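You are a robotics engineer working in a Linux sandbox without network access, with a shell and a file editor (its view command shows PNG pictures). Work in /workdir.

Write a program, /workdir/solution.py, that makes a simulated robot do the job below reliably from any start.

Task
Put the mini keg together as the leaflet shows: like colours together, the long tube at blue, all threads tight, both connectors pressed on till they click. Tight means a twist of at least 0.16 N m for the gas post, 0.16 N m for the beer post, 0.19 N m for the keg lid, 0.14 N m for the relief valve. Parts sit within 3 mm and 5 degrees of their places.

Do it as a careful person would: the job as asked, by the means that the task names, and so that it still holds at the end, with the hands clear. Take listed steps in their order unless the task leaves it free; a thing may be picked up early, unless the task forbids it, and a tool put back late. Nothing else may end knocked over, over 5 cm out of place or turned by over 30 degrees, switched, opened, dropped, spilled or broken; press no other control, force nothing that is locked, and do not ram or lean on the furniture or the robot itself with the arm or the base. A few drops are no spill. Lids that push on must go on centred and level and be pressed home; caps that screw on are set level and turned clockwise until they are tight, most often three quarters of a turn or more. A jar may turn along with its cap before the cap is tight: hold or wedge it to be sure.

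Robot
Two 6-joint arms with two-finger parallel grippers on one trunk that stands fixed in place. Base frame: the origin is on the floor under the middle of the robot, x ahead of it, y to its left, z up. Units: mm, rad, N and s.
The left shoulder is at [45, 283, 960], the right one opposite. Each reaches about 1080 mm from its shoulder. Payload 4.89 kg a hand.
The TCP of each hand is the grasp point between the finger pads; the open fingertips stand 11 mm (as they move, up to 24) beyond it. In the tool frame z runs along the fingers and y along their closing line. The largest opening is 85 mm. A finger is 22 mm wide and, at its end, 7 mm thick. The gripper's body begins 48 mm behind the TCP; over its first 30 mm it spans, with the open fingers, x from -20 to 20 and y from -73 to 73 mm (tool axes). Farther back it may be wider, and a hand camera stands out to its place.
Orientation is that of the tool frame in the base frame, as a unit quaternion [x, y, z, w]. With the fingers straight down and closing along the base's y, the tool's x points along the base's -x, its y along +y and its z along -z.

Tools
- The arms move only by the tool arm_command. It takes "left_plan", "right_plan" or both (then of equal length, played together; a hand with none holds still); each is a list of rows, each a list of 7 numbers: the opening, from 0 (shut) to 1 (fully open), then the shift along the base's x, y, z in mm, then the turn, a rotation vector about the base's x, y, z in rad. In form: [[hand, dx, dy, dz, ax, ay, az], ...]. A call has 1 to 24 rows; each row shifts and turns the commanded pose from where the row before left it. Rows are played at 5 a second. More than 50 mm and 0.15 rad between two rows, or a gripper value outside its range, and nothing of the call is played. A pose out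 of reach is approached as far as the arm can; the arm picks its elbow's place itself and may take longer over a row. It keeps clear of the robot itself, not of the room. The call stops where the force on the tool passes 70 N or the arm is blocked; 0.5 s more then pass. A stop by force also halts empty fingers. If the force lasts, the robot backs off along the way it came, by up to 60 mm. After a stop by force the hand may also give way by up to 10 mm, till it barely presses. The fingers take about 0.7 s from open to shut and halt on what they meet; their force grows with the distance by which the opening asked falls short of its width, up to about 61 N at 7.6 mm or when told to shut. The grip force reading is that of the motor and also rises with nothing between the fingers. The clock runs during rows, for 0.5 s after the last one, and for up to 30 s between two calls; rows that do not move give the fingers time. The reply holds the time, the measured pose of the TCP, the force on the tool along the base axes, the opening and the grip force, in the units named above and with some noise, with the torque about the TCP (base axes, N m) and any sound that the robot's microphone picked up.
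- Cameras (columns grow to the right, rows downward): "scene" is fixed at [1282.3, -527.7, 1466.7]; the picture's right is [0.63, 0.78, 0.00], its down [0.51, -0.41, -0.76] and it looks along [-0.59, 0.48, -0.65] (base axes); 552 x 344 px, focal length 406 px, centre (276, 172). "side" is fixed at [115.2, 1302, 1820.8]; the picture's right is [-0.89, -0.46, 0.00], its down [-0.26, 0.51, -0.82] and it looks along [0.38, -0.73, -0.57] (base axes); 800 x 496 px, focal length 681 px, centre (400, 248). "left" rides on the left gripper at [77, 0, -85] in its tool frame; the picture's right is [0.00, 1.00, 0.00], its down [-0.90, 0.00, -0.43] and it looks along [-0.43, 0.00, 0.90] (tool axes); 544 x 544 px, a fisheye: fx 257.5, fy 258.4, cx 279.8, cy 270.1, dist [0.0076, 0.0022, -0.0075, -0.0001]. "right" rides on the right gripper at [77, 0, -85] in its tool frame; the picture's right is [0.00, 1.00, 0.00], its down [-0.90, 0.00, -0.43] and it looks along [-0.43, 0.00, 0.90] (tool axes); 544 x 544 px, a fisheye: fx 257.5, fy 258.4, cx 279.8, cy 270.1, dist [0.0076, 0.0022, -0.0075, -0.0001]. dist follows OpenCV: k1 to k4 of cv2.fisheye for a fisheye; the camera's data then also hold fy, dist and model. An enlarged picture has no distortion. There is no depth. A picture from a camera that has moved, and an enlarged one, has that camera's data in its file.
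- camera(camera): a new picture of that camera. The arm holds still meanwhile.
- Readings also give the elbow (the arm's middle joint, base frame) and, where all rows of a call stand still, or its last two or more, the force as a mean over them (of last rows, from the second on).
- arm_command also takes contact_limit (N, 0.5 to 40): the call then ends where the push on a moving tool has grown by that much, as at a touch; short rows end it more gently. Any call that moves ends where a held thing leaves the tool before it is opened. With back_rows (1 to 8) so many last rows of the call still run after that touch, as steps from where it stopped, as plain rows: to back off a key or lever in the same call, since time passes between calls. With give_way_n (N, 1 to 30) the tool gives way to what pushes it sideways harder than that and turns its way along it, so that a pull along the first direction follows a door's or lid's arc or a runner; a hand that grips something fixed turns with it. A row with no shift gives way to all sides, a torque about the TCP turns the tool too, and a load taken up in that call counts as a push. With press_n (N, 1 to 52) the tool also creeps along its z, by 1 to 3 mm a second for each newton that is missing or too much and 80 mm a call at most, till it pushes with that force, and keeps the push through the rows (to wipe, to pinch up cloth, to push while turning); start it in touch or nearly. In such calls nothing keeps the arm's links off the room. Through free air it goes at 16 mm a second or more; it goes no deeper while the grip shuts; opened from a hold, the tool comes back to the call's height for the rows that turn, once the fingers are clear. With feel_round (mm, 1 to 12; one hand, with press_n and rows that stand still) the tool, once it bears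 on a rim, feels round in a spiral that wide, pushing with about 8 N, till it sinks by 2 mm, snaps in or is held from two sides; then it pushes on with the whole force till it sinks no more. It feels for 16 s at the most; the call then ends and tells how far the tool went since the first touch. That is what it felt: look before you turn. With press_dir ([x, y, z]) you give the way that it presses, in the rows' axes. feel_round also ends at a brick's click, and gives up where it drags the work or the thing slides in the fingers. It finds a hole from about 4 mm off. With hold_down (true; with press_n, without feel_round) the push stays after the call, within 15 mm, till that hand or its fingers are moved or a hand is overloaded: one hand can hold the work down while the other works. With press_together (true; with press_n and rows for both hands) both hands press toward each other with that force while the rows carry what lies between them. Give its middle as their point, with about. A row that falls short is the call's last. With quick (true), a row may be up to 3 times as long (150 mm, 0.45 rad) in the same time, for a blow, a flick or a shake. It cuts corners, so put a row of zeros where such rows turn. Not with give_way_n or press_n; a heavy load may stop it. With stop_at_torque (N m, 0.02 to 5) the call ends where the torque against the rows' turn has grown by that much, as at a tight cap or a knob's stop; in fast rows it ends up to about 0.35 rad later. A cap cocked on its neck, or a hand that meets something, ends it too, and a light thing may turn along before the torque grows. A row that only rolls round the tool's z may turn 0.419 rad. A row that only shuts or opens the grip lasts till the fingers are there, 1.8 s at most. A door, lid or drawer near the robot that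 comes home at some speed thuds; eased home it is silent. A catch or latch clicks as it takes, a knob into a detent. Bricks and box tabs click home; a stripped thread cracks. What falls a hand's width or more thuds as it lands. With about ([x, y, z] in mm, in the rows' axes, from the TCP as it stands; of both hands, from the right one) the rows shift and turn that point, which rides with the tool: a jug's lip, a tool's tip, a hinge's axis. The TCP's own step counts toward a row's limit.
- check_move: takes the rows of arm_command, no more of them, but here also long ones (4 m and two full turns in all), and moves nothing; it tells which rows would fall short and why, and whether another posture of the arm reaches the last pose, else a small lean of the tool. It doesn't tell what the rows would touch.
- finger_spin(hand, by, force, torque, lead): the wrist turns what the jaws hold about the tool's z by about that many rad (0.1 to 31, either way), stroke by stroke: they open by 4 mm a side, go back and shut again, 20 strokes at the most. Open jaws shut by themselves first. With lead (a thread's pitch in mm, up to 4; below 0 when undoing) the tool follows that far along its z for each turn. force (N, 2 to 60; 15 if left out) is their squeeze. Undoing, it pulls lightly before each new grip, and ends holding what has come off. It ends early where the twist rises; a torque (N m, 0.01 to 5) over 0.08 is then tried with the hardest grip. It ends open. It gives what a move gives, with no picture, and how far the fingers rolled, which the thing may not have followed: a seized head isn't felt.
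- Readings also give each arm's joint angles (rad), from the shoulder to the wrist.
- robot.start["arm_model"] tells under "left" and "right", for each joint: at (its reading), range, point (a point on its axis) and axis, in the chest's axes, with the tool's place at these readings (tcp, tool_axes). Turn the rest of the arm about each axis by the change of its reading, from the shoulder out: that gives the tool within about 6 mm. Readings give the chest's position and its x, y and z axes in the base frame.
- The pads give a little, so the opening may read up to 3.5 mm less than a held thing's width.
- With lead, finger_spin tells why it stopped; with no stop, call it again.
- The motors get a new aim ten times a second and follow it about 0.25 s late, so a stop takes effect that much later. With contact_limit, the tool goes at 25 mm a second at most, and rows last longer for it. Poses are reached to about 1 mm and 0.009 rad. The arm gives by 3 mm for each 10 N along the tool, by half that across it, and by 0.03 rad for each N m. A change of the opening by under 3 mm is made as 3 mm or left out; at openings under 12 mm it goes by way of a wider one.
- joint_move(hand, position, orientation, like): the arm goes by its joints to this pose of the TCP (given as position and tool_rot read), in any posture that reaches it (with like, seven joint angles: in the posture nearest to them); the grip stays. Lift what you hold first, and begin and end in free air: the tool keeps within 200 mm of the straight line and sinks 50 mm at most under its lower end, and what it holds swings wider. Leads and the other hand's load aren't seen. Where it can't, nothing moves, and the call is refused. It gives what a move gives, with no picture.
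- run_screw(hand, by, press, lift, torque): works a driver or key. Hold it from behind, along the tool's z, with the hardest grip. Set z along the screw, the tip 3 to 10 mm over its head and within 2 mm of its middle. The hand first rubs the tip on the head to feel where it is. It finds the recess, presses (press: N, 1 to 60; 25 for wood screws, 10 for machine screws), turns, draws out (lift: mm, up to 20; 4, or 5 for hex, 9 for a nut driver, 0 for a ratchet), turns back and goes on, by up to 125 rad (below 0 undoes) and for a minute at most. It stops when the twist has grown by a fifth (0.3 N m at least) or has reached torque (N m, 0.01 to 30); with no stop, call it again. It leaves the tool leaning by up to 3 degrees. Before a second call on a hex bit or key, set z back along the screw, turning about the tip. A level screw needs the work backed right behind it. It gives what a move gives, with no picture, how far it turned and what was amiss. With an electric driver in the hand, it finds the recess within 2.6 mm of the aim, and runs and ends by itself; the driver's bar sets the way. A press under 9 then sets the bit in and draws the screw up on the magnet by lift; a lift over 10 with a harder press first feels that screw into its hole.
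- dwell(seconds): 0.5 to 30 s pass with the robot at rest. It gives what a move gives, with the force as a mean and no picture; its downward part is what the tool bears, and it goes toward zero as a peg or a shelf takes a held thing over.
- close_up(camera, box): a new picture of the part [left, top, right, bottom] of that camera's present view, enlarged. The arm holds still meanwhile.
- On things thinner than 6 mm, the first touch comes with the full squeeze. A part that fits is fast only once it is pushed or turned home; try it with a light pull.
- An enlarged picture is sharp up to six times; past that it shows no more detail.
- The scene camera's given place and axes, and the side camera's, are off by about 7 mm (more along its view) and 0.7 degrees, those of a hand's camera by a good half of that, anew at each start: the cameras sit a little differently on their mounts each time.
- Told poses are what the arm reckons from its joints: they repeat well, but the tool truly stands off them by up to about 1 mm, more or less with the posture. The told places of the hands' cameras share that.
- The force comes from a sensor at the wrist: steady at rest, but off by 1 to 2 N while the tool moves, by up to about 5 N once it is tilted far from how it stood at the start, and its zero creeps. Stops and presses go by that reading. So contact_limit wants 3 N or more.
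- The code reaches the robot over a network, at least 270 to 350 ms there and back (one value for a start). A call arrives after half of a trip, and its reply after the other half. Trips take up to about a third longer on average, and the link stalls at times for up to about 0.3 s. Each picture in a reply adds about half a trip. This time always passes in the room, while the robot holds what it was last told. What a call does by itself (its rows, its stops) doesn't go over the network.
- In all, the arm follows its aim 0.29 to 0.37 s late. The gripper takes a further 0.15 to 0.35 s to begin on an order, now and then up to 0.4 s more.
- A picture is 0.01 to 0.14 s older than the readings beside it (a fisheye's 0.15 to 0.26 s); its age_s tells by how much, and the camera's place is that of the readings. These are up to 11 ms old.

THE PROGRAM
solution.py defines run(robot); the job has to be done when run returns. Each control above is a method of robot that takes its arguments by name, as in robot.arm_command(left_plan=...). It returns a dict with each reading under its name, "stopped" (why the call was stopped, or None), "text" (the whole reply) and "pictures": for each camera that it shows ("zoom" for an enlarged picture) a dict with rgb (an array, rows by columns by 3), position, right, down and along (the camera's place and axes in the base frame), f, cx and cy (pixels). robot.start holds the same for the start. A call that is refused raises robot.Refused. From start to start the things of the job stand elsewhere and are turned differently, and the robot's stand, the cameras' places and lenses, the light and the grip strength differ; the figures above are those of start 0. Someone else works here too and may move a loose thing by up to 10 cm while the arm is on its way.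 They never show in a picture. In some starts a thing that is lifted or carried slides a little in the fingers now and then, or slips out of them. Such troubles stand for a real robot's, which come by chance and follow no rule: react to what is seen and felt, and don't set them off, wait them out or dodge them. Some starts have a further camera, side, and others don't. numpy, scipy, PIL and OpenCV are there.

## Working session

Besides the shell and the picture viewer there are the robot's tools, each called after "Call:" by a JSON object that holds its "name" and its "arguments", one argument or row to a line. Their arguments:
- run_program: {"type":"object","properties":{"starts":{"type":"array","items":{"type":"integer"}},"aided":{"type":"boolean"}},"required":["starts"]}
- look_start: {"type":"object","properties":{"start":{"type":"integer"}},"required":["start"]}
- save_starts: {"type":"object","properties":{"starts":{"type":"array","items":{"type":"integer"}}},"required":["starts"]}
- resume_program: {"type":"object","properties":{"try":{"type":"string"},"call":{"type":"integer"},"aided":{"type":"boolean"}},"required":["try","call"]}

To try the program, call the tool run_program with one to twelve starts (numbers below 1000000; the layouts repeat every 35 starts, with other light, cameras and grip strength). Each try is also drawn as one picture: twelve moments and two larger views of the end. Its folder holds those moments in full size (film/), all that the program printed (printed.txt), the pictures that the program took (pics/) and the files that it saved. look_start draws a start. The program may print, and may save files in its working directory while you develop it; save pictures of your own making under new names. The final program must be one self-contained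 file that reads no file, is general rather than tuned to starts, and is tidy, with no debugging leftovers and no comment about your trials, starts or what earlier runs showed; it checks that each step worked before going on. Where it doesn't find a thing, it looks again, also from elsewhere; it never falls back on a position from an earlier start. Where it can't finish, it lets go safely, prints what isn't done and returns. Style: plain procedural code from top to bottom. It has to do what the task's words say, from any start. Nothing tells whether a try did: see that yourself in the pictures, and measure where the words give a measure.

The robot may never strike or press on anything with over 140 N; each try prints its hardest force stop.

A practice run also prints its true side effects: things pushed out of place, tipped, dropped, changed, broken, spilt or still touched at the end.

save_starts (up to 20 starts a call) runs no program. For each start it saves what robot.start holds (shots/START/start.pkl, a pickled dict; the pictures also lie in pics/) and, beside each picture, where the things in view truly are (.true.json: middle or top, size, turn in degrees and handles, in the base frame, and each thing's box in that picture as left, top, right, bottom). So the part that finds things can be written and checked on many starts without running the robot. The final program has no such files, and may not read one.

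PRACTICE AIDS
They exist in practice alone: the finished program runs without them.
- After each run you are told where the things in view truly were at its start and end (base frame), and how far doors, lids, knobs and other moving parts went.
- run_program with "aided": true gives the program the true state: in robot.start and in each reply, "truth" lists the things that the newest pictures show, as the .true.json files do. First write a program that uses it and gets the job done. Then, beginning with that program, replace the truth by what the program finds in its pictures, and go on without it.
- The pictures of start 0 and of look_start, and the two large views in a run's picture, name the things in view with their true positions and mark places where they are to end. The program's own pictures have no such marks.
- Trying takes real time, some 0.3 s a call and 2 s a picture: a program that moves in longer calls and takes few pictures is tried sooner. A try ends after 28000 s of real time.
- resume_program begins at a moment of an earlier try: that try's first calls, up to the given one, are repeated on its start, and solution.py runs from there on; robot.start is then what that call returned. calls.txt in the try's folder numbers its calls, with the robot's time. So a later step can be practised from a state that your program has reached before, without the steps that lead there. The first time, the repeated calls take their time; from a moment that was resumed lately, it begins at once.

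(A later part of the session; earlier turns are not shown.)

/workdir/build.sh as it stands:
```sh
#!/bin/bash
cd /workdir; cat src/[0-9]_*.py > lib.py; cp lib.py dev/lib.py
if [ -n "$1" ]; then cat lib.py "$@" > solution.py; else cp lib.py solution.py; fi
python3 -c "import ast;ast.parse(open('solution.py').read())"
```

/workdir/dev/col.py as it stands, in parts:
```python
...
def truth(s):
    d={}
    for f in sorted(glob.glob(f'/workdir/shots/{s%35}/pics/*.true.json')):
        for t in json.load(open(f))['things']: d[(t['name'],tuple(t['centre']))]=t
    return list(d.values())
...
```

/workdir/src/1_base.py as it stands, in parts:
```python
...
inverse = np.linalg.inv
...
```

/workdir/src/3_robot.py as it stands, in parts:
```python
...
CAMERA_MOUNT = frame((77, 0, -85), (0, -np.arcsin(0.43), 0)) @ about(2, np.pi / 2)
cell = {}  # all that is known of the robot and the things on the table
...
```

```bash
cd /workdir && cat src/1_base.py src/2_fit.py
```

```text
"""Puts the mini keg together: dip tubes, poppets, posts, lid, relief valve, connectors.

Lengths are in mm, angles in rad. A pose is a 4 x 4 matrix. A part's frame has its
origin in the middle of its lower end and z along its axis, upward when it is fitted.
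"""
import itertools

import cv2
import numpy as np
from scipy import ndimage
from scipy.spatial import cKDTree
from scipy.spatial.transform import Rotation

UP = np.array([0.0, 0.0, 1.0])
DEG = np.pi / 180


# ---------------------------------------------------------------- geometry

def unit(v):
    return v / np.maximum(np.linalg.norm(v, axis=-1, keepdims=True), 1e-9)


def length(v):
    return np.linalg.norm(v, axis=-1)


def dot(a, b):
    return np.sum(a * b, axis=-1)


def ramp(x, zero, one):
    return np.clip((x - zero) / (one - zero), 0, 1)


def frame(place=(0, 0, 0), turn=(0, 0, 0)):
    """Poses from places and rotation vectors, one or many."""
    place, turn = np.broadcast_arrays(np.asarray(place, float), np.asarray(turn, float))
    poses = np.zeros(place.shape[:-1] + (4, 4))
    matrices = Rotation.from_rotvec(turn.reshape(-1, 3).copy()).as_matrix()
    poses[..., :3, :3] = matrices.reshape(place.shape[:-1] + (3, 3))
    poses[..., :3, 3] = place
    poses[..., 3, 3] = 1
    return poses


def about(axis, angle):
    """Poses that only turn, about the axis number 0, 1 or 2."""
    return frame(turn=np.multiply.outer(angle, np.eye(3)[axis]))


def shifted(pose, shift):
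    return frame(shift) @ pose


def carry(pose, points):
    """Points given in a pose's frame, in the frame that the pose is given in."""
    return points @ np.swapaxes(pose[..., :3, :3], -1, -2) + pose[..., None, :3, 3]


def point(pose, local):
    return pose[..., :3, :3] @ np.asarray(local, float) + pose[..., :3, 3]


def turn_between(first, second):
    turn = second[..., :3, :3] @ np.swapaxes(first[..., :3, :3], -1, -2)
    return Rotation.from_matrix(turn).as_rotvec()


def lean(pose):
    return np.arccos(np.clip(pose[..., 2, 2], -1, 1))


def wrap(angle):
    return (angle + np.pi) % (2 * np.pi) - np.pi


def grid(*axes):
    return np.stack(np.meshgrid(*axes, indexing="ij"), axis=-1).reshape(-1, len(axes)).astype(float)


def circle(count):
    return np.arange(count) * 2 * np.pi / count


inverse = np.linalg.inv


# ---------------------------------------------------------------- the things' shapes

RED, BLUE, GREEN, DARK, MINT, METAL, PLAIN = range(7)


def lathe(rows, pose=np.eye(4)):
    """A round body. Rows run from bottom to top: height, radius, paint up to the next row."""
    z, r, paint = np.array(rows, float).T
    run = unit(np.stack([np.diff(r), np.diff(z)], axis=1))
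    return {"z": z, "r": r, "paint": paint.astype(int), "run": run, "pose": pose,
            "lengths": np.hypot(np.diff(r), np.diff(z))}


def tube_shape(top):
    return [lathe([(0, 0, PLAIN), (0, 3.8, METAL), (top - 4.5, 3.8, DARK), (top - 4.5, 4.2, DARK),
                   (top - 3, 4.2, METAL), (top - 3, 7, METAL), (top, 7, METAL), (top, 2.4, DARK),
                   (top, 0, DARK)])]


def post_shape(paint):
    return [lathe([(0, 0, DARK), (0, 8.6, METAL), (0, 13.5, METAL), (1.1, 13.8, METAL), (11.7, 13.8, METAL),
                   (13.1, 13.6, paint), (19.4, 13.6, METAL), (24.1, 8.5, METAL), (34.1, 8.6, paint),
                   (36.9, 8.6, METAL), (40, 8.4, METAL), (43, 7, METAL), (43, 2.7, DARK), (43, 0, DARK)])]


def connector_shape(paint, body):
    return [lathe([(0, 0, PLAIN), (0, 9.9, paint), (0, 15.5, paint), (14, 15.5, paint), (14, 12.5, body),
                   (40.5, 12.5, body), (42, 11, body), (42, 0, body)]),
            lathe([(12, 6, METAL), (20, 6, METAL), (20, 3.9, METAL), (34.5, 3.7, METAL), (34.5, 0, METAL)],
                  frame((0, 0, 31), (-np.pi / 2, 0, 0)))]


def stub_shape(paint, place):
    return lathe([(0, 16, paint), (0, 8.5, PLAIN), (14, 8.5, METAL), (14, 4, DARK), (14, 0, DARK)], frame(place))


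PLATE = 140.0
SHAPES = {
    "short tube": tube_shape(43),
    "long tube": tube_shape(141),
    "poppet": [lathe([(0, 0, METAL), (0, 0.8, METAL), (2.6, 2.1, METAL), (5.3, 2.1, METAL), (5.3, 4.7, METAL),
                      (21.3, 4.7, DARK), (23, 4.8, METAL), (26.5, 1.6, METAL), (29.5, 1.6, METAL),
                      (29.5, 0, METAL)])],
    "gas post": post_shape(RED),
    "beer post": post_shape(BLUE),
    "lid": [lathe([(0, 0, PLAIN), (0, 25, METAL), (0, 29.2, PLAIN), (19, 29.2, METAL), (20, 28.2, METAL),
                   (20, 5, METAL), (29, 5, METAL), (30, 4, METAL), (30, 0, METAL)])],
    "valve": [lathe([(0, 0, DARK), (0, 5.2, PLAIN), (0, 8, PLAIN), (12, 8, GREEN), (12, 12.5, GREEN),
                     (26, 12.5, GREEN), (26, 0, GREEN)])],
    "gas connector": connector_shape(RED, METAL),
    "beer connector": connector_shape(BLUE, DARK),
    "keg": [lathe([(0, 87, PLAIN), (PLATE - 12, 85, PLAIN), (PLATE, 75, METAL), (PLATE, 0, METAL)]),
            stub_shape(RED, (-45, -35, PLATE)), stub_shape(BLUE, (45, -35, PLATE)),
            lathe([(0, 24, METAL), (14, 24, METAL), (14, 21, PLAIN), (14, 0, PLAIN)], frame((0, 28, PLATE)))],
}


def inside(shape, points):
    """Which points, given in the shape's frame, lie in it."""
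    found = np.zeros(points.shape[:-1], bool)
    for body in shape:
        local = (points - body["pose"][:3, 3]) @ body["pose"][:3, :3]
        heights = body["z"] + 1e-6 * np.arange(len(body["z"]))
        radius = np.interp(local[..., 2], heights, body["r"], left=0, right=0)
        found |= np.hypot(local[..., 0], local[..., 1]) < radius - 0.05
    return found


def hidden(shape, points, eye):
    steps = np.geomspace(0.6, 70, 20)[:, None, None]
    return inside(shape, points + steps * unit(eye - points)).any(axis=0)


def revolve(angle, radial, axial):
    return np.stack(np.broadcast_arrays(radial * np.cos(angle), radial * np.sin(angle), axial), axis=-1)


def along_profile(body, spacing):
    """Even steps along a body's profile: segment number, height, radius."""
    counts = np.round(body["lengths"] / spacing + 0.3).astype(int)
    segment = np.repeat(np.arange(len(counts)), counts)
    share = np.concatenate([(np.arange(n) + 0.5) / max(n, 1) for n in counts])
    return (segment, body["z"][segment] + share * np.diff(body["z"])[segment],
            body["r"][segment] + share * np.diff(body["r"])[segment])


def round_rings(radii, spacing):
    """Even steps round circles: circle number, angle."""
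    counts = np.ceil(2 * np.pi * radii / spacing).astype(int)
    return np.repeat(np.arange(len(counts)), counts), np.concatenate([circle(n) for n in counts if n])


def skin(shape, spacing):
    """Points spread over a shape's surface, with their normals and paints."""
    pieces = []
    for body in shape:
        segment, z, r = along_profile(body, spacing)
        ring, angle = round_rings(r, spacing)
        run = body["run"][segment[ring]]
        pieces.append((carry(body["pose"], revolve(angle, r[ring], z[ring])),
                       revolve(angle, run[:, 1], -run[:, 0]) @ body["pose"][:3, :3].T,
                       body["paint"][segment[ring]]))
    return [np.concatenate(column) for column in zip(*pieces)]


def outline(shape, eye, spacing):
    """The edges that a shape shows to an eye: points, tangents, a way across, the paints on both sides."""
    pieces = []
    for body in shape:
        local_eye = point(inverse(body["pose"]), eye)
        ring, angle = round_rings(body["r"], spacing)
        points = revolve(angle, body["r"][ring], body["z"][ring])
        facing, across, paints = [], [], []
        for segment in (ring - 1, ring):
            real = (segment >= 0) & (segment < len(body["run"]))
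            run = body["run"][segment * real]
            facing.append(real & (dot(revolve(angle, run[:, 1], -run[:, 0]), unit(local_eye - points)) > 0.02))
            across.append(revolve(angle, run[:, 0], run[:, 1]) * facing[-1][:, None])
            paints.append(np.where(facing[-1], body["paint"][segment * real], PLAIN))
        shows = (facing[0] | facing[1]) & ((paints[0] != paints[1]) | (dot(across[0], across[1]) < 0.75))
        rims = [x[shows] for x in (points, revolve(angle + np.pi / 2, 1, 0), across[0] + across[1],
                                   np.stack(paints, axis=1))]

        segment, z, r = along_profile(body, spacing)
        outward, upward = body["run"][segment, 1], -body["run"][segment, 0]
        graze = (outward * r + upward * (z - local_eye[2])) / (outward * length(local_eye[:2]) + 1e-9)
        keep = np.tile(np.flatnonzero((abs(graze) < 1) & (outward > 0.05)), 2)
        sign = np.repeat([-1, 1], len(keep) // 2)
        angle = np.arctan2(local_eye[1], local_eye[0]) + sign * np.arccos(graze[keep])
        flanks = [revolve(angle, r[keep], z[keep]), revolve(angle, -upward[keep], outward[keep]),
                  revolve(angle, outward[keep], upward[keep]),
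                  np.stack([body["paint"][segment[keep]], np.full(len(keep), PLAIN)], axis=1)]
        axes = body["pose"][:3, :3].T
        for points, tangents, across, paints in (rims, flanks):
            pieces.append((carry(body["pose"], points), tangents @ axes, across @ axes, paints))
    columns = [np.concatenate(column) for column in zip(*pieces)]
    seen = ~hidden(shape, columns[0], eye)
    return [column[seen] for column in columns]


# ---------------------------------------------------------------- pictures

def camera_pose(picture):
    pose = frame(picture["position"])
    pose[:3, :3] = np.stack([picture["right"], picture["down"], picture["along"]], axis=1)
    return pose


def hues(rgb):
    """Warmth (red over green) and yellowness (green over blue), which shade hardly changes."""
    return -np.diff(np.log(rgb.astype(np.float32) + 12), axis=-1)


def paint_maps(rgb, cast):
    """How much each pixel looks like each paint, from 0 to 255."""
    smooth = cv2.GaussianBlur(rgb.astype(np.float32), (0, 0), 0.8)
    warm, yellow = np.moveaxis(hues(smooth) - np.float32(cast), -1, 0)
    light = smooth.max(axis=2)
    maps = np.zeros((7,) + light.shape, np.float32)
    maps[RED] = ramp(warm - yellow, 0.3, 0.6) * ramp(warm, 0.45, 0.7)
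    maps[BLUE] = ramp(-warm - yellow, 0.3, 0.6)
    maps[GREEN] = ramp(-warm, 0.2, 0.4) * ramp(yellow, 0.1, 0.3)
    maps[DARK] = ramp(light / np.percentile(light[::4, ::4], 70), 0.5, 0.3)
    maps[MINT] = ramp(warm, 0.02, -0.03) * ramp(warm, -0.3, -0.2) * ramp(yellow, 0.03, 0.1)
    maps[METAL] = ramp(abs(warm + yellow), 0.75, 0.45) * (1 - maps[MINT]) * (1 - maps[GREEN])
    return (255 * maps).astype(np.uint8)


def make_view(picture, pose, cast=(0, 0)):
    rgb = np.ascontiguousarray(picture["rgb"], np.uint8)
    return {"rgb": rgb, "maps": paint_maps(rgb, cast), "pose": pose, "dist": picture.get("dist"),
            "focal": np.array([picture["f"], picture.get("fy", picture["f"])]),
            "centre": np.array([picture["cx"], picture["cy"]]) - 0.5, "free": np.ones(rgb.shape[:2], np.uint8)}


def project(view, points):
    local = (points - view["pose"][:3, 3]) @ view["pose"][:3, :3]
    if view["dist"] is None:
        flat = local[..., :2] / np.maximum(local[..., 2:], 1.0)
    else:
        angle = np.arctan2(length(local[..., :2]), local[..., 2])[..., None]
        flat = unit(local[..., :2]) * angle * np.polyval([*view["dist"][::-1], 1], np.minimum(angle, 1.3) ** 2)
    return flat * view["focal"] + view["centre"]


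def pixels_per_mm(view, place):
    return view["focal"][0] / length(place - view["pose"][:3, 3])


def sample(image, pixels):
    """An image's values at a 2D array of pixels; zero outside it."""
    return cv2.remap(image, pixels.astype(np.float32), None, cv2.INTER_LINEAR)


def sample_blurred(image, pixels, blur):
    """Like sample, from a softened image."""
    size = np.array(image.shape[1::-1])
    low = np.clip(pixels.min(axis=(0, 1)) - 3 * blur - 1, 0, size - 2).astype(int)
    high = np.clip(pixels.max(axis=(0, 1)) + 3 * blur + 2, low + 2, size).astype(int)
    patch = image[low[1]:high[1], low[0]:high[0]].astype(np.float32)
    return cv2.remap(cv2.GaussianBlur(patch, (0, 0), blur), (pixels - low).astype(np.float32), None,
                     cv2.INTER_LINEAR, borderMode=cv2.BORDER_REPLICATE)


# ---------------------------------------------------------------- fitting shapes to pictures

def find_edges(view, edges, pose, reach, nudge):
    """Looks across each expected edge for the real one: points, normals, misses in mm, strengths."""
    points, tangents, across, paints = edges(view, point(inverse(pose), view["pose"][:3, 3]))
    points = carry(pose, points)
    pixels = project(view, points)
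    tangent = unit(project(view, points + 0.1 * tangents @ pose[:3, :3].T) - pixels)
    normal = tangent[:, ::-1] * [1, -1]
    normal *= np.where(dot(project(view, points + 0.1 * across @ pose[:3, :3].T) - pixels, normal) < 0, -1, 1)[:, None]
    scale = pixels_per_mm(view, points.mean(axis=0))
    step = max(reach * scale / 10, 0.5)
    steps = np.arange(-12, 13) * step
    lines = (pixels + nudge * scale)[:, None] + steps[:, None] * normal[:, None]
    colours = sample_blurred(view["rgb"], lines, 0.8 * max(step, 1))
    change = length(colours[:, 3:-1] - colours[:, 1:-3]) / (colours[:, 2:-2].mean(axis=2) + 60) / min(step, 1)
    maps = np.stack([sample(layer, lines) for layer in view["maps"]]) / np.float32(255)
    each = np.arange(len(points))
    gate = np.zeros_like(change)
    known = (paints < METAL) & (paints[:, :1] != paints[:, 1:])
    for side, sign in ((0, 1), (1, -1)):
        layer = np.pad(maps[paints[:, side], each], ((0, 0), (1, 1)), mode="edge")
        gate = np.maximum(gate, known[:, side, None] * ramp(sign * (layer[:, :-6] - layer[:, 6:]), -0.05, 0.4))
    gate[~known.any(axis=1)] = 0.6
    peaks = (change[:, 1:-1] >= change[:, :-2]) & (change[:, 1:-1] >= change[:, 2:])
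    strength = (gate * change / (change + 0.12))[:, 1:-1] * peaks
    best = np.argmax(strength * np.exp(-0.5 * (np.arange(-9, 10) / 7) ** 2), axis=1)
    before, top, after = (change[each, best + k] for k in range(3))
    finer = np.clip(0.5 * (after - before) / np.maximum(2 * top - before - after, 1e-6), -0.5, 0.5)
    seen = sample(view["free"], lines[:, 12:13])[:, 0] > 0
    return points[seen], normal[seen], ((best - 9 + finer) * step / scale)[seen], strength[each, best][seen]


def fit(views, edges, pose, middle, spread, reaches):
    """Moves a pose till its edges lie on those of the pictures; gives it, and how well they do (0 to 1).

    spread tells how far the pose may be off: shifts of its point `middle` and turns, in its own axes.
    Each picture may be nudged a little, as the told places of the cameras are not exact.
    """
    start = pose
    nudges = np.zeros((len(views), 2))
    stiffness = np.concatenate([1 / np.square(spread), np.full(nudges.size, 1 / 0.4 ** 2 if len(views) > 1 else 1e6)])
    for reach in np.repeat(reaches, 2):
        pivot = point(pose, middle)
        slopes, misses, weights, matches = [], [], [], []
        for number, view in enumerate(views):
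            points, normal, miss, strength = find_edges(view, edges, pose, reach, nudges[number])
            if len(points) < 10:
                continue
            axes = pose[:3, :3].T[:, None]
            motions = np.concatenate([axes + 0 * points, np.cross(axes, points - pivot)])
            scale = pixels_per_mm(view, points.mean(axis=0))
            slope = np.zeros((len(points), len(stiffness)))
            slope[:, :6] = dot(project(view, points + 1e-3 * motions) - project(view, points), normal).T * 1e3 / scale
            slope[:, 6 + 2 * number:8 + 2 * number] = normal
            slopes.append(slope)
            misses.append(miss)
            weights.append(strength ** 2 * 4000 / max(len(points), 60))
            matches.append(strength * np.exp(-0.5 * (miss / max(0.25, 0.8 / scale)) ** 2))
        if not slopes:
            return start, 0.0
        slope, miss, weight = np.concatenate(slopes), np.concatenate(misses), np.concatenate(weights)
        gone = np.concatenate([(pivot - point(start, middle)) @ pose[:3, :3], turn_between(start, pose) @ pose[:3, :3],
                               nudges.ravel()])
        change = np.zeros(len(stiffness))
        for width in (1, 0.6, 0.4, 0.3, 0.3):
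            trust = weight / (1 + ((miss - slope @ change) / (width * reach)) ** 2) ** 2
            change = np.linalg.solve((slope.T * trust) @ slope + np.diag(stiffness),
                                     slope.T @ (trust * miss) - stiffness * gone)
        pose = pose @ frame(middle + change[:3], change[3:6]) @ frame(-middle)
        nudges += change[6:].reshape(-1, 2)
    return pose, float(np.mean(np.concatenate(matches)))
```

```bash
cd /workdir && cat src/3_robot.py src/4_find.py
```

```text
# ---------------------------------------------------------------- the arms

HANDS = ("left", "right")
OTHER = {"left": "right", "right": "left"}
SIDE = {"left": 1, "right": -1}
UPPER_ARM, FOREARM, WRIST_OFFSET, WRIST_LINK, HAND_LENGTH = 425.0, 392.0, 134.0, 100.0, 242.0
WIDEST = 85.0
DOWNWARD = about(1, np.pi)
CAMERA_MOUNT = frame((77, 0, -85), (0, -np.arcsin(0.43), 0)) @ about(2, np.pi / 2)

cell = {}  # all that is known of the robot and the things on the table


def shoulder(hand):
    return np.add(cell["reading"]["chest position"], (60, 420 * SIDE[hand], 0))


def posture(hand, poses):
    """For tool poses: the angles pan, pitch, sway and roll, the arm's stretch, and the wrist's joints."""
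    along = poses[..., :3, 2]
    centre = poses[..., :3, 3] - HAND_LENGTH * along
    way = centre - shoulder(hand)
    pan = np.arctan2(way[..., 1], way[..., 0]) + SIDE[hand] * np.arcsin(np.minimum(WRIST_OFFSET / length(way[..., :2]), 1))
    out, left = revolve(pan, 1, 0), revolve(pan + np.pi / 2, 1, 0)
    link = unit(np.cross(along, left))
    angles = np.stack([pan, -np.arctan2(link[..., 2], dot(link, out)), np.arcsin(np.clip(dot(along, left), -1, 1)),
                       np.arctan2(dot(link, poses[..., :3, 1]), -dot(link, poses[..., :3, 0]))], axis=-1)
    bend = centre - WRIST_LINK * link
    forearm_end = bend + SIDE[hand] * WRIST_OFFSET * left
    return angles, length(forearm_end - shoulder(hand)), np.stack([centre, bend, forearm_end], axis=-2)


def strain(hand, poses):
    """How near poses are to the arm's limits: 0 when easy, 1 or more when out of reach."""
    angles, stretch, _ = posture(hand, poses)
    pan, pitch, sway, roll = np.moveaxis(angles, -1, 0)
    return np.max([0 * pan, (stretch - 760) / 50, (380 - stretch) / 100, (pitch - 0.7) / 0.4, (-pitch - 1.2) / 0.4,
                   (abs(sway) - 0.8) / 0.35, (abs(roll) - 2.5) / 0.35, (abs(pan) - 1.7) / 0.3], axis=0)


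def fingertip(opening):
    """How far the fingertips stand beyond the TCP."""
    return np.sqrt(55.1 ** 2 - (opening / 2 - 6.6) ** 2) - 30.3


def hand_balls(opening):
    """Balls that fill the hand, in the tool frame: rows of x, y, z and radius."""
    half, tip = opening / 2, fingertip(opening)
    finger = np.concatenate([grid((-7.7, -2.6, 2.6, 7.7), [half + 3.3], tip - np.linspace(3.3, 34, 6), [3.3]),
                             grid((-3, 3), [half + 7], tip - np.array([17, 23]), [5]),
                             grid((-2, 2), [half + 8], tip - np.array([30, 37]), [7]),
                             grid((-8, 8), [half + 12], [tip - 48], [11]),
                             grid((-7, 7), [half + 17], [tip - 62], [14]),
                             grid((-3, 3), [half / 2 + 32], [tip - 82], [19]),
                             [(0, 18, -70, 24)]])
    body = [(0, 0, -115, 48), (0, 0, -160, 50), (0, 0, -200, 50), (80, 0, -92, 30), (50, 0, -115, 32)]
    return np.concatenate([finger, finger * [1, -1, 1, 1], body])


# ---------------------------------------------------------------- keeping clear

BOARD_SIZE = np.array([260.0, 160.0, 9.0])


def on_board(board, points):
    """How far inside a board's rim points are, seen from above; below zero outside it."""
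    local = (points - board[:3, 3]) @ board[:3, :2]
    return np.min(BOARD_SIZE[:2] / 2 - abs(local), axis=-1)


def ground(points, radius=0.0):
    """The height of the table or board under points."""
    raised = np.zeros(np.shape(points)[:-1], bool)
    for board in cell["boards"]:
        raised = raised | (on_board(board, points) > -radius)
    return cell["table"] + BOARD_SIZE[2] * raised


def obstacles(hand, without=()):
    """A search tree of points on everything that a hand has to keep off."""
    idle = tool_pose(OTHER[hand])
    column = revolve(circle(16)[:, None], 120, np.arange(-30, 330, 40)).reshape(-1, 3)
    clouds = [column + idle[:3, 3], column + posture(OTHER[hand], idle)[2][1] - 60 * UP] + cell["fixtures"]
    clouds += [carry(thing["pose"], thing["cloud"]) for name, thing in cell["things"].items()
               if name not in without and name != cell["held"] and thing["pose"] is not None]
    return cKDTree(np.concatenate(clouds), balanced_tree=False)


def clearance(hand, poses, opening, tree, floor=True):
    """For each tool pose, the gap left by hand, wrist and load; at most 40 mm."""
    balls = hand_balls(opening)
    if cell["held"]:
        thing = cell["things"][cell["held"]]
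        load = carry(thing["grip"], thing["cloud"][::6])
        balls = np.concatenate([balls, np.column_stack([load, np.zeros(len(load))])])
    return ball_clearance(hand, poses, balls, tree, floor)


def ball_clearance(hand, poses, balls, tree, floor):
    centres = np.concatenate([carry(poses, balls[:, :3]), posture(hand, poses)[2]], axis=-2)
    radii = np.concatenate([balls[:, 3], (72, 72, 72)])
    gaps = np.full(centres.shape[:-1], 40.0)
    for group in (radii < 10, radii >= 10):
        gaps[..., group] = tree.query(centres[..., group, :], distance_upper_bound=radii[group].max() + 40)[0] - radii[group]
    above = centres[..., 2] - radii - ground(centres, radii)
    return np.minimum(np.minimum(gaps, np.where(floor | (radii >= 10), above, 40)).min(axis=-1), 40)


# ---------------------------------------------------------------- moving

def tool_pose(hand):
    reading = cell["reading"]
    return frame(reading[hand + "_position"], Rotation.from_quat(reading[hand + "_tool_rot"]).as_rotvec())


def jaw_gap(hand):
    return cell["reading"][hand + "_gripper_width"]


def between(hand, start, goal, shift=40.0, turn=0.14):
    """Poses from one to another, in a straight line, with the wrist's joints turning evenly."""
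    angles = posture(hand, np.stack([start, goal]))[0]
    count = int(max(length(goal[:3, 3] - start[:3, 3]) / shift, length(turn_between(start, goal)) / turn)) + 1
    while True:
        steps = np.linspace(angles[0], angles[1], count + 1)
        poses = frame(np.linspace(start[:3, 3], goal[:3, 3], count + 1),
                      Rotation.from_euler("ZYX", steps[:, :3]).as_rotvec()) @ DOWNWARD @ about(2, steps[:, 3])
        if length(turn_between(poses[:-1], poses[1:])).max() <= turn:
            return poses
        count += 1


def play(hand, steps, **options):
    """Plays rows of shifts and turns; tells why they were stopped, or None."""
    rows = [[cell["opening"][hand] / WIDEST] + [float(value) for value in step] for step in steps]
    for first in range(0, len(rows), 24):
        cell["reading"] = cell["robot"].arm_command(**{hand + "_plan": rows[first:first + 24]}, **options)
        if cell["reading"]["stopped"]:
            break
    return cell["reading"]["stopped"]


def move(hand, *goals, speed=40.0, rest=0, **options):
    """Moves through poses by `speed` mm a row, then stands for `rest` rows."""
    steps = []
    for start, goal in zip((tool_pose(hand),) + goals, goals):
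        poses = between(hand, start, goal, speed)
        steps += [np.zeros(6)] * bool(steps)
        steps += list(np.column_stack([np.diff(poses[:, :3, 3], axis=0), turn_between(poses[:-1], poses[1:])]))
    return play(hand, steps + [np.zeros(6)] * rest, **options)


def set_jaws(hand, opening):
    cell["opening"][hand] = float(np.clip(opening, 0, WIDEST))
    play(hand, np.zeros((3, 6)))


def route(hand, goal, tree):
    """Corner poses of a free way to a goal, or None."""
    start = tool_pose(hand)
    opening = max(jaw_gap(hand), cell["opening"][hand])
    margins = np.minimum(clearance(hand, np.stack([start, goal]), opening, tree) - 2, 22)
    lowest = min(start[2, 3], goal[2, 3])
    for height, pull in [(0, 0)] + list(itertools.product(np.arange(lowest + 40, cell["table"] + 480, 50), (0, 60, 150))):
        corners = [goal]
        if height:
            corners = [shifted(end, max(height - end[2, 3], 0) * UP + pull * unit((shoulder(hand) - end[:3, 3]) * (1, 1, 0)))
                       for end in (start, goal) if pull or height > end[2, 3]] + corners
        poses = np.concatenate([between(hand, a, b, 15, 0.12) for a, b in zip([start] + corners, corners)])
        if strain(hand, poses).max() > max(1.05, strain(hand, start) + 0.01):
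            continue
        gone = np.cumsum(np.append(0, length(np.diff(point(poses, (80, 0, 0)), axis=0))))
        needed = np.minimum(np.minimum(margins[0] + 0.15 * gone, margins[1] + 0.15 * (gone[-1] - gone)), 22)
        if np.all(clearance(hand, poses, opening, tree) >= needed):
            return corners
    return None


def park(hand):
    home = frame(shoulder(hand) + (380, 20 * SIDE[hand], 150)) @ DOWNWARD
    if length(tool_pose(hand)[:3, 3] - home[:3, 3]) > 10:
        move(hand, *(route(hand, home, obstacles(hand)) or [shifted(tool_pose(hand), 100 * UP), home]))


def travel(hand, goal, rest=0):
    """Takes the hand round all obstacles to a pose; tells whether it got there."""
    park(OTHER[hand])
    corners = route(hand, goal, obstacles(hand))
    if corners is None:
        return False
    move(hand, *corners, speed=32 if cell["held"] else 48, rest=rest)
    reached = tool_pose(hand)
    return length(reached[:3, 3] - goal[:3, 3]) < 5 and length(turn_between(reached, goal)) < 0.03


# ---------------------------------------------------------------- looking

def snapshot(hand, target, radius):
    """An enlarged picture, by a hand's camera, of what lies within a radius of a point."""
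    tool, lens = tool_pose(hand), cell["lens"][hand]
    lens["pose"] = tool @ cell["mount"][hand]
    size = np.array(lens["rgb"].shape[1::-1])
    half = np.clip(radius * pixels_per_mm(lens, target), size[0] / 12, size[0] / 3)
    middle = np.clip(project(lens, target), half, size - half)
    box = [int(value) for value in (*(middle - half), *(middle + half))]
    picture = cell["robot"].close_up(camera=hand, box=box)["pictures"]["zoom"]
    aim = inverse(tool @ CAMERA_MOUNT) @ camera_pose(picture)
    aim[:3, 3] = 0
    view = make_view(picture, lens["pose"] @ aim, cell["cast"][hand])
    view.update(hand=hand, tool=tool, opening=jaw_gap(hand))
    balls = hand_balls(view["opening"])
    for *centre, size in balls[balls[:, 2] > -80]:
        centre = point(tool, centre)
        depth = dot(centre - view["pose"][:3, 3], view["pose"][:3, 2])
        cv2.circle(view["free"], [int(v) for v in project(view, centre)], int((size + 0.5) * view["focal"][0] / depth), 0, -1)
    return view


def pad_edges(view, eye):
    """The straight edges of the finger pads, in the tool frame, in the form that outline gives."""
    half, tip = view["opening"] / 2, fingertip(view["opening"])
    ends = np.array([[(-10.9, 0, -5), (-10.9, 0, -36)], [(-6, 0, 0), (6, 0, 0)], [(10.9, 6.6, -5), (10.9, 6.6, -36)],
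                     [(10.9, 1.4, -5), (10.9, 1.4, -36)], [(10.05, 1, -2.3), (10.05, 5.6, -2.3)],
                     [(10.9, 2.5, -37.3), (10.9, 6, -37.3)], [(-10.9, 0.5, -37.3), (-10.9, 3, -37.3)]]) + (0, half, tip)
    ends = np.concatenate([ends, ends * (1, -1, 1)])
    points = np.linspace(ends[:, 0], ends[:, 1], 10, axis=1).reshape(-1, 3)
    tangents = np.repeat(unit(ends[:, 1] - ends[:, 0]), 10, axis=0)
    return points, tangents, unit(np.cross(tangents, eye - points)), np.full((len(points), 2), PLAIN)


def find_pads(views):
    """The tool's pose as pictures of its fingers show it, and how well it fits."""
    middle, spread = np.array([0, 0, 5.0]), np.array([8, 8, 8, 0.008, 0.008, 0.008])
    guesses = views[0]["tool"] @ frame(grid((-6, 0, 6), (-6, 0, 6), (-7, 0, 7)) @ CAMERA_MOUNT[:3, :3].T)
    rough = max((fit(views, pad_edges, guess, middle, spread, (4, 2, 1)) for guess in guesses), key=lambda found: found[1])
    return fit(views, pad_edges, rough[0], middle, 3 * spread, (1, 0.7, 0.7))


def calibrate(hand):
    """Finds how the camera truly sits on its hand, from pictures of the fingers."""
    views = []
    for opening in (17, WIDEST):
        set_jaws(hand, opening)
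        play(hand, np.zeros((2, 6)))
        views.append(snapshot(hand, point(tool_pose(hand), (0, 0, 0)), 55))
    for view in views:
        view["pose"] = views[0]["tool"] @ inverse(view["tool"]) @ view["pose"]
    seen, match = find_pads(views)
    if match > 0.2:
        cell["mount"][hand] = inverse(seen) @ views[0]["tool"] @ cell["mount"][hand]
    return match > 0.2


def viewpoints(hand, target, distance, wish):
    """Tool poses from which the hand's camera sees a point, best first; wish prices the ways of looking."""
    turns = grid(circle(18), np.array([-15, 0, 15, 30, 45]) * DEG, np.array([-25, 0, 25]) * DEG)
    poses = about(2, turns[:, 0]) @ about(1, turns[:, 1]) @ about(0, turns[:, 2]) @ DOWNWARD
    sight = point(about(1, -(18 if distance < 250 else 5) * DEG), UP)
    poses = frame(target) @ poses @ frame(-cell["mount"][hand][:3, 3] - distance * sight)
    poses = poses[strain(hand, poses) < 0.95]
    ways = poses[:, :3, :3] @ sight
    swing = abs(posture(hand, poses)[0] - posture(hand, tool_pose(hand))[0])[:, 1:].sum(axis=1)
    order = np.argsort(wish(ways) + 0.08 * swing + 0.2 * strain(hand, poses))
    tree = obstacles(hand)
    for pose, way in zip(poses[order], ways[order]):
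        line_of_sight = target - np.outer(np.arange(50, distance, 10), way)
        if clearance(hand, pose, WIDEST, tree) > 20 and tree.query(line_of_sight)[0].min() > 18:
            yield pose


def look(hand, target, distance, radius, others=(), slant=20 * DEG):
    """Pictures a point from above, at a slant and from another side than the other views; None if it can't."""
    def wish(ways):
        price = abs(np.arccos(-ways[:, 2]) - slant)
        for view in others:
            price += 2 * np.maximum(2 * slant - length(ways - unit(target - view["pose"][:3, 3])), 0)
        return price

    for pose in itertools.islice(viewpoints(hand, target, distance, wish), 4):
        if travel(hand, pose, rest=2):
            return snapshot(hand, target, radius)
    return None


def nearest_hand(place):
    return min(HANDS, key=lambda hand: length(place - shoulder(hand)))


def set_up(robot):
    cell.update(robot=robot, reading=robot.start, table=740.0, boards=[], fixtures=[], things={}, held=None,
                opening={hand: WIDEST for hand in HANDS}, mount={hand: CAMERA_MOUNT for hand in HANDS},
                cast={hand: np.zeros(2) for hand in HANDS},
                lens={hand: make_view(robot.start["pictures"][hand], None) for hand in HANDS})


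# ---------------------------------------------------------------- finding the boards and the keg

def floor_plan(xs, ys, height):
    return grid(xs, ys, [height]).reshape(len(xs), len(ys), 3)


def guess_boards(pictures):
    """Rough poses of the boards: pale green oblongs with wood all round them."""
    step = 6
    plan = floor_plan(np.arange(0, 1300, step), np.arange(-1100, 1100, step), cell["table"] + BOARD_SIZE[2])
    wood, pale = np.zeros((2,) + plan.shape[:2], np.float32)
    for picture in pictures.values():
        view = make_view(picture, camera_pose(picture))
        colours = sample(cv2.GaussianBlur(view["rgb"], (0, 0), 0.8), project(view, plan))
        warm, yellow = np.moveaxis(hues(colours), -1, 0)
        wood = np.maximum(wood, ramp(warm, 0.1, 0.17) * ramp(yellow, 0.18, 0.28) * (colours[..., 0] > 70))
        pale = np.maximum(pale, ramp(warm, 0.09, 0.04) * ramp(yellow - warm, 0.02, 0.1) * (colours[..., 1] > 110))
    cells = floor_plan(np.arange(-35, 36) * step, np.arange(-35, 36) * step, 0)
    turns = circle(72)[:36]
    scores = []
    for turn in turns:
        depth = on_board(about(2, turn), cells)
        within, around = depth > 0, (depth < -5) & (depth > -40)
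        scores.append(cv2.filter2D(np.float32(pale * (1 - wood)), -1, within / within.sum())
                      * cv2.filter2D(np.float32(wood), -1, around / around.sum()))
    scores = np.array(scores)
    boards = []
    while len(boards) < 2 and scores.max() > 0.35:
        turn, row, column = np.unravel_index(scores.argmax(), scores.shape)
        boards.append(frame(plan[row, column], turns[turn] * UP))
        cell.setdefault("dbg", []).append(round(float(scores.max()), 2))
        scores[:, abs(length(plan - plan[row, column]) - 600) > 300] = 0
    return boards
```

View /workdir/start0/pics/000_side.png

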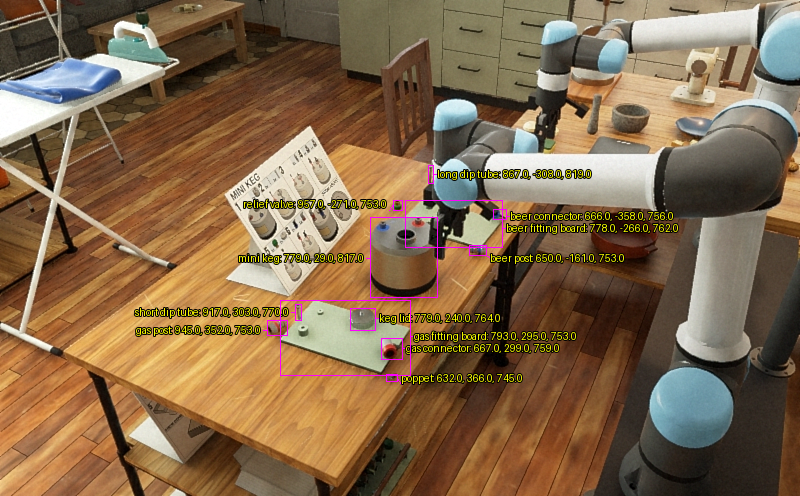

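```bash
cd /workdir && cat dev/viz.py dev/col.py mont.py && cat shots/0/pics/*scene*.true.json | head -60; ls dev runs; ls runs/008_start0
```

```text
import sys; sys.path.insert(0,'/workdir/dev')
from lib import *
import lib,pickle,time
from mont import mont
np.set_printoptions(precision=2,suppress=True,linewidth=200)
def draw(view,items,crop=None,size=300,text=''):
    im=view['rgb'].astype(np.uint8)
    uvs=[project(view,carry(p,e(view,point(inverse(p),view['pose'][:3,3]))[0])) for e,p in items]
    if crop is None: lo=np.zeros(2); s=size/max(im.shape[:2])
    else:
        uv=uvs[0]; c=(uv.max(0)+uv.min(0))/2; h=(uv.max(0)-uv.min(0)).max()/2*crop; lo=c-h; s=size/(2*h)
    im=cv2.warpAffine(im,np.array([[s,0,-lo[0]*s],[0,s,-lo[1]*s]]),(size,size),flags=cv2.INTER_CUBIC)
    for uv in uvs:
        for u in (uv-lo)*s:
            if abs(u).max()<1e4: cv2.circle(im,(int(u[0]*16),int(u[1]*16)),10,(0,255,255),-1,cv2.LINE_AA,4)
    cv2.putText(im,text,(2,12),0,.42,(255,255,255),1,cv2.LINE_AA)
    return im
def E(shape,sp=1.): return lambda v,eye: outline(shape,eye,sp)
from viz import *
import json,glob
def truth(s):
    d={}
    for f in sorted(glob.glob(f'/workdir/shots/{s%35}/pics/*.true.json')):
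        for t in json.load(open(f))['things']: d[(t['name'],tuple(t['centre']))]=t
    return list(d.values())
if __name__=='__main__':
  A=[]
  for s in range(35):
    d=pickle.load(open(f'shots/{s}/start.pkl','rb')); T=truth(s); k=[t for t in T if t['name']=='mini keg'][0]
    for n,c in d['pictures'].items():
        v=make_view(c,camera_pose(c)); B=[t for t in T if 'board' in t['name'] and {'left':'gas','right':'beer'}.get(n,'') in t['name']]
        if not B: continue
        g=grid(np.arange(-50,51,5),np.arange(-50,51,5),[0])
        b=np.concatenate([g+[*t['centre'][:2],749] for t in B]); w=np.concatenate([carry(frame([*t['centre'][:2],740],[0,0,t['yaw']*DEG]),grid([-120,-110,-100,100,110,120],np.arange(-80,100,5),[0])) for t in B])
        r=[]
        for P in(b,w):
            x=sample(v['rgb'],project(v,P)[None])[0]+12; r+=[np.median(np.log(x[:,0]/x[:,1])),np.median(np.log(x[:,1]/x[:,2])),np.median(x[:,1])]
        A.append(r+[n in('left','right')])
  A=np.array(A); A=np.c_[A,A[:,3:5]-A[:,:2]]
  for k in(0,1): print(np.percentile(A[A[:,6]==k],[0,3,25,50,75,97,100],axis=0))
  R=[]
  for s in range(35):
    T=truth(s); k=np.array([t for t in T if t['name']=='mini keg'][0]['centre']); a=about(2,45*DEG*(s in(23,31)))
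    for t in T:
        if 'size' in t and t['name'] not in('sponge','pastry ball','mini keg'): R.append(['board' in t['name'],*(a[:3,:3]@(t['centre']-k))[:2]])
  R=np.array(R); R[:,2]=abs(R[:,2]); 
  for k in(0,1): print(R[R[:,0]==k].min(0),R[R[:,0]==k].max(0),length(R[R[:,0]==k,1:]).min())
import sys
from PIL import Image, ImageDraw
def mont(out,files,cols=3,size=None):
    ims=[Image.open(f).convert('RGB') if isinstance(f,str) else Image.fromarray(f) for f in files]
    if size: ims=[i.resize((size,int(i.height*size/i.width)),Image.LANCZOS) for i in ims]
    w=max(i.width for i in ims);h=max(i.height for i in ims)
    rows=(len(ims)+cols-1)//cols
    M=Image.new('RGB',(w*cols,h*rows))
    for k,i in enumerate(ims):
        M.paste(i,((k%cols)*w,(k//cols)*h))
        if isinstance(files[k],str): ImageDraw.Draw(M).text(((k%cols)*w+3,(k//cols)*h+3),files[k].replace('/pics/',' ').replace('runs/','').replace('.png',''),fill=(255,255,0))
    M.save(out)
if __name__=='__main__':
    mont(sys.argv[1],sys.argv[4:],int(sys.argv[2]),int(sys.argv[3]) or None)
{"time_s": 0.0, "things": [{"name": "mini keg", "centre": [779.0, 29.0, 817.0], "size": [174.0, 174.0, 154.0], "yaw": 40.0, "tilt": 0, "foot_top_z": [740.0, 894.0], "box": [286, 137, 360, 223]}, {"name": "short dip tube", "centre": [917.0, 303.0, 770.0], "size": [14.0, 12.0, 43.0], "yaw": 114.0, "tilt": 0, "foot_top_z": [749.0, 792.0], "box": [428, 165, 436, 179]}, {"name": "poppet", "centre": [632.0, 366.0, 745.0], "size": [9.0, 9.0, 30.0], "yaw": -21.0, "tilt": 90, "foot_top_z": [739.0, 750.0]}, {"name": "long dip tube", "centre": [867.0, -308.0, 819.0], "size": [14.0, 12.0, 141.0], "yaw": -91.0, "tilt": 0, "foot_top_z": [749.0, 890.0], "box": [221, 246, 232, 285]}, {"name": "poppet", "centre": [821.0, -223.0, 754.0], "size":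 [9.0, 9.0, 30.0], "yaw": 96.0, "tilt": 90, "foot_top_z": [748.0, 759.0], "box": [246, 252, 256, 261]}, {"name": "gas post", "centre": [945.0, 352.0, 753.0], "size": [27.0, 27.0, 43.0], "yaw": -22.0, "tilt": 90, "foot_top_z": [735.0, 771.0], "box": [441, 169, 460, 180]}, {"name": "gas connector", "centre": [667.0, 299.0, 759.0], "size": [31.0, 50.0, 42.0], "yaw": -128.0, "tilt": 94, "foot_top_z": [734.0, 784.0], "box": [350, 126, 367, 141]}, {"name": "beer post", "centre": [650.0, -161.0, 753.0], "size": [27.0, 27.0, 43.0], "yaw": 114.0, "tilt": 90, "foot_top_z": [735.0, 771.0], "box": [219, 194, 238, 207]}, {"name": "beer connector", "centre": [666.0, -358.0, 756.0], "size": [31.0, 50.0, 42.0], "yaw": -118.0, "tilt": 114, "foot_top_z": [725.0, 786.0], "box": [151, 233, 174, 255]}, {"name": "keg lid", "centre": [779.0, 240.0, 764.0], "size": [58.0, 58.0, 30.0], "yaw": -52.0, "tilt": 0, "foot_top_z": [749.0, 779.0], "box": [363, 152, 386, 170]}, {"name": "relief valve", "centre": [957.0, -271.0, 753.0], "size": [25.0, 25.0, 26.0], "yaw": -53.0, "tilt": 180, "foot_top_z": [740.0, 766.0], "box": [267, 306, 280, 322]}, {"name": "gas fitting board", "centre": [793.0, 295.0, 753.0], "size": [160.0, 260.0, 27.0], "yaw": -86.0, "tilt": 0, "foot_top_z": [740.0, 767.0], "box": [346, 128, 446, 196]}, {"name": "beer fitting board", "centre": [778.0, -266.0, 762.0], "size": [160.0, 260.0, 44.0], "yaw": -91.0, "tilt": 0, "foot_top_z": [740.0, 784.0], "box": [167, 207, 289, 322]}]}dev:
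X.pkl
ba.py
ba2.py
base.py
col.py
dims.py
fing.py
fing2.py
geo.pkl
geo.py
kin.py
lib.py
mont.py
ortho.py
t1.py
viz.py

runs:
003_start0
004_start0
005_start0
006_start0
006_start35
007_start0
007_start1
007_start2
007_start5
008_start0
008_start1
008_start5
calls.txt
data.pkl
film
film.png
log.txt
pics
printed.txt
solution.py
```

```bash
cd /workdir && python3 - <<'E'
import re
p='src/4_find.py'; s=open(p).read(); s=s.replace('''        cell.setdefault("dbg", []).append(round(float(scores.max()), 2))\n''',''); open(p,'w').write(s)
p='src/3_robot.py'; s=open(p).read()
s=s.replace('''        view["pose"] = views[0]["tool"] @ inverse(view["tool"]) @ view["pose"]\n''','''        view["pose"] = views[0]["tool"] @ inverse(view["tool"]) @ view["pose"]\n        view["free"][:] = 1\n''')
open(p,'w').write(s)
E
./build.sh; cd dev; python3 - <<'E'
from col import *
print(CAMERA_MOUNT)
for s in range(35):
    T=truth(s); k=[t for t in T if t['name']=='mini keg'][0]
    names=set(t['name'] for t in T)
    if s==0: print(names); print([t for t in T if 'size' not in t][:5])
    B=[t for t in T if 'board' in t['name']]
    L=[t for t in T if 'eaf' in t['name']]
    print(s,k['centre'][:2],[(b['centre'][:2],b['yaw']) for b in B],[(b['centre'],b.get('yaw')) for b in L], len(T))
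E
cat geo.py | head -40
```

```text
[[  0.    -0.9   -0.43  77.  ]
 [  1.     0.     0.     0.  ]
 [  0.    -0.43   0.9  -85.  ]
 [  0.     0.     0.     1.  ]]
{'short dip tube', 'long dip tube', 'gas post', 'beer fitting board', 'poppet', 'beer post', 'keg lid', 'mini keg', 'gas fitting board', 'beer connector', 'relief valve', 'gas connector'}
[]
0 [779.0, 29.0] [([793.0, 295.0], -86.0), ([778.0, -266.0], -91.0)] [] 13
1 [776.0, 6.0] [([773.0, 334.0], -88.0), ([818.0, -285.0], -88.0)] [] 13
2 [792.0, 50.0] [([786.0, -285.0], -88.0), ([771.0, 331.0], -92.0)] [] 13
3 [744.0, 16.0] [([772.0, 319.0], -90.0), ([790.0, -279.0], -107.0)] [] 13
4 [761.0, 35.0] [] [] 11
5 [805.0, 85.0] [([772.0, -279.0], -90.0), ([781.0, 330.0], -86.0)] [] 14
6 [812.0, -16.0] [([816.0, 369.0], -74.0), ([774.0, -295.0], -82.0)] [] 13
7 [845.0, 4.0] [([853.0, 301.0], -83.0), ([850.0, -246.0], -85.0)] [] 13
8 [803.0, 40.0] [([821.0, 322.0], -93.0)] [] 12
9 [798.0, -15.0] [([793.0, 298.0], -90.0), ([773.0, -307.0], -86.0)] [] 13
10 [799.0, 1.0] [([770.0, -265.0], -94.0), ([778.0, 363.0], -88.0)] [] 14
11 [852.0, -36.0] [([813.0, 284.0], -90.0)] [] 12
12 [843.0, 53.0] [([795.0, -286.0], -93.0), ([785.0, 295.0], -96.0)] [] 13
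13 [733.0, 65.0] [([763.0, 317.0], -80.0), ([789.0, -272.0], -95.0)] [] 13
14 [791.0, 10.0] [([770.0, -275.0], -91.0)] [] 12
15 [813.0, 70.0] [([857.0, -285.0], -98.0)] [] 12
16 [753.0, -61.0] [([802.0, 201.0], -88.0)] [] 12
17 [802.0, 23.0] [([796.0, -252.0], -68.0)] [] 12
18 [751.0, -21.0] [([792.0, -271.0], -98.0), ([804.0, 371.0], -80.0)] [] 13
19 [815.0, -66.0] [([829.0, 276.0], -99.0), ([842.0, -333.0], -75.0)] [] 13
20 [767.0, -3.0] [([780.0, 330.0], -90.0), ([800.0, -288.0], -96.0)] [] 13
21 [779.0, 9.0] [([780.0, -270.0], -90.0), ([774.0, 335.0], -97.0)] [] 13
22 [846.0, -114.0] [([835.0, 253.0], -93.0)] [] 12
23 [583.0, -500.0] [([408.0, -692.0], -131.0)] [] 15
24 [783.0, 39.0] [([780.0, -320.0], -90.0), ([770.0, 281.0], -100.0)] [] 14
25 [792.0, -21.0] [([780.0, 280.0], -90.0), ([776.0, -296.0], -83.0)] [] 13
26 [804.0, 78.0] [([796.0, -234.0], -106.0)] [] 12
27 [772.0, -56.0] [([768.0, 217.0], -84.0), ([792.0, -369.0], -99.0)] [] 13
28 [783.0, 13.0] [([799.0, 335.0], -83.0), ([780.0, -270.0], -90.0)] [] 13
29 [752.0, 60.0] [([780.0, -270.0], -90.0)] [] 12
30 [808.0, 72.0] [([814.0, 349.0], -92.0)] [] 12
31 [644.0, -515.0] [([407.0, -683.0], -137.0)] [] 15
32 [843.0, -5.0] [([833.0, -305.0], -80.0)] [] 12
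33 [726.0, -75.0] [([817.0, 316.0], -87.0), ([800.0, -302.0], -95.0)] [] 15
34 [788.0, -110.0] [([780.0, 230.0], -90.0), ([775.0, -369.0], -89.0)] [] 13
from viz import *
from ortho import fix
D=[fix(c) for c in pickle.load(open('runs/006_start0/data.pkl','rb')) if 'P' in c]
def P(c,az,t,h,roll=0): return frame(c)@about(2,az*DEG)@about(1,t*DEG)@about(2,roll*DEG)@frame((0,0,-h/2))
J=[('keg',0,40,0,154,0),('short tube',1,0,0,43,0),('poppet',2,-111,90,29.5,0),('long tube',3,0,0,141,0),('gas post',5,-112,90,43,0),('beer post',7,24,90,43,0),('lid',9,0,0,30,0),('valve',10,0,180,26,0),('gas connector',6,-45,94,42,210),('beer connector',8,-85,114,42,200)]
ims=[];R={}
for n,i,az,t,h,roll in J:
    C=D[4*i:4*i+4]; V=[make_view(c,camera_pose(c)) for c in C]
    C[0]['P'][2]={'keg':817,'long tube':819}.get(n,C[0]['P'][2])
    p=P(C[0]['P'],az,t,h,roll)
    if 'conn' in n: p=p@frame((0,-9.5,0))
    e=E(SHAPES[n],2.5 if n=='keg' else 1.2)
    t0=time.time(); p,q=fit(V,e,p,np.array([0,0,h/2]),[3,3,3,.2,.2,.3] if t%180 else [3,3,3,1e-3,1e-3,.1],[8,6,4,2,1,.6] if 'conn' in n or n=='keg' else [3,2,1,.6])
    print(n,point(p,[0,9.5*('conn' in n),h/2])-C[0]['P'],lean(p)/DEG,round(q,2),round(time.time()-t0,2))
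    R[n]=(C,p)
    ims+=[draw(v,[(e,p)],1.15,280) for v in V[1:3]]
pickle.dump(R,open('dev/geo.pkl','wb'))
mont('pics/m.png',ims,5)
```

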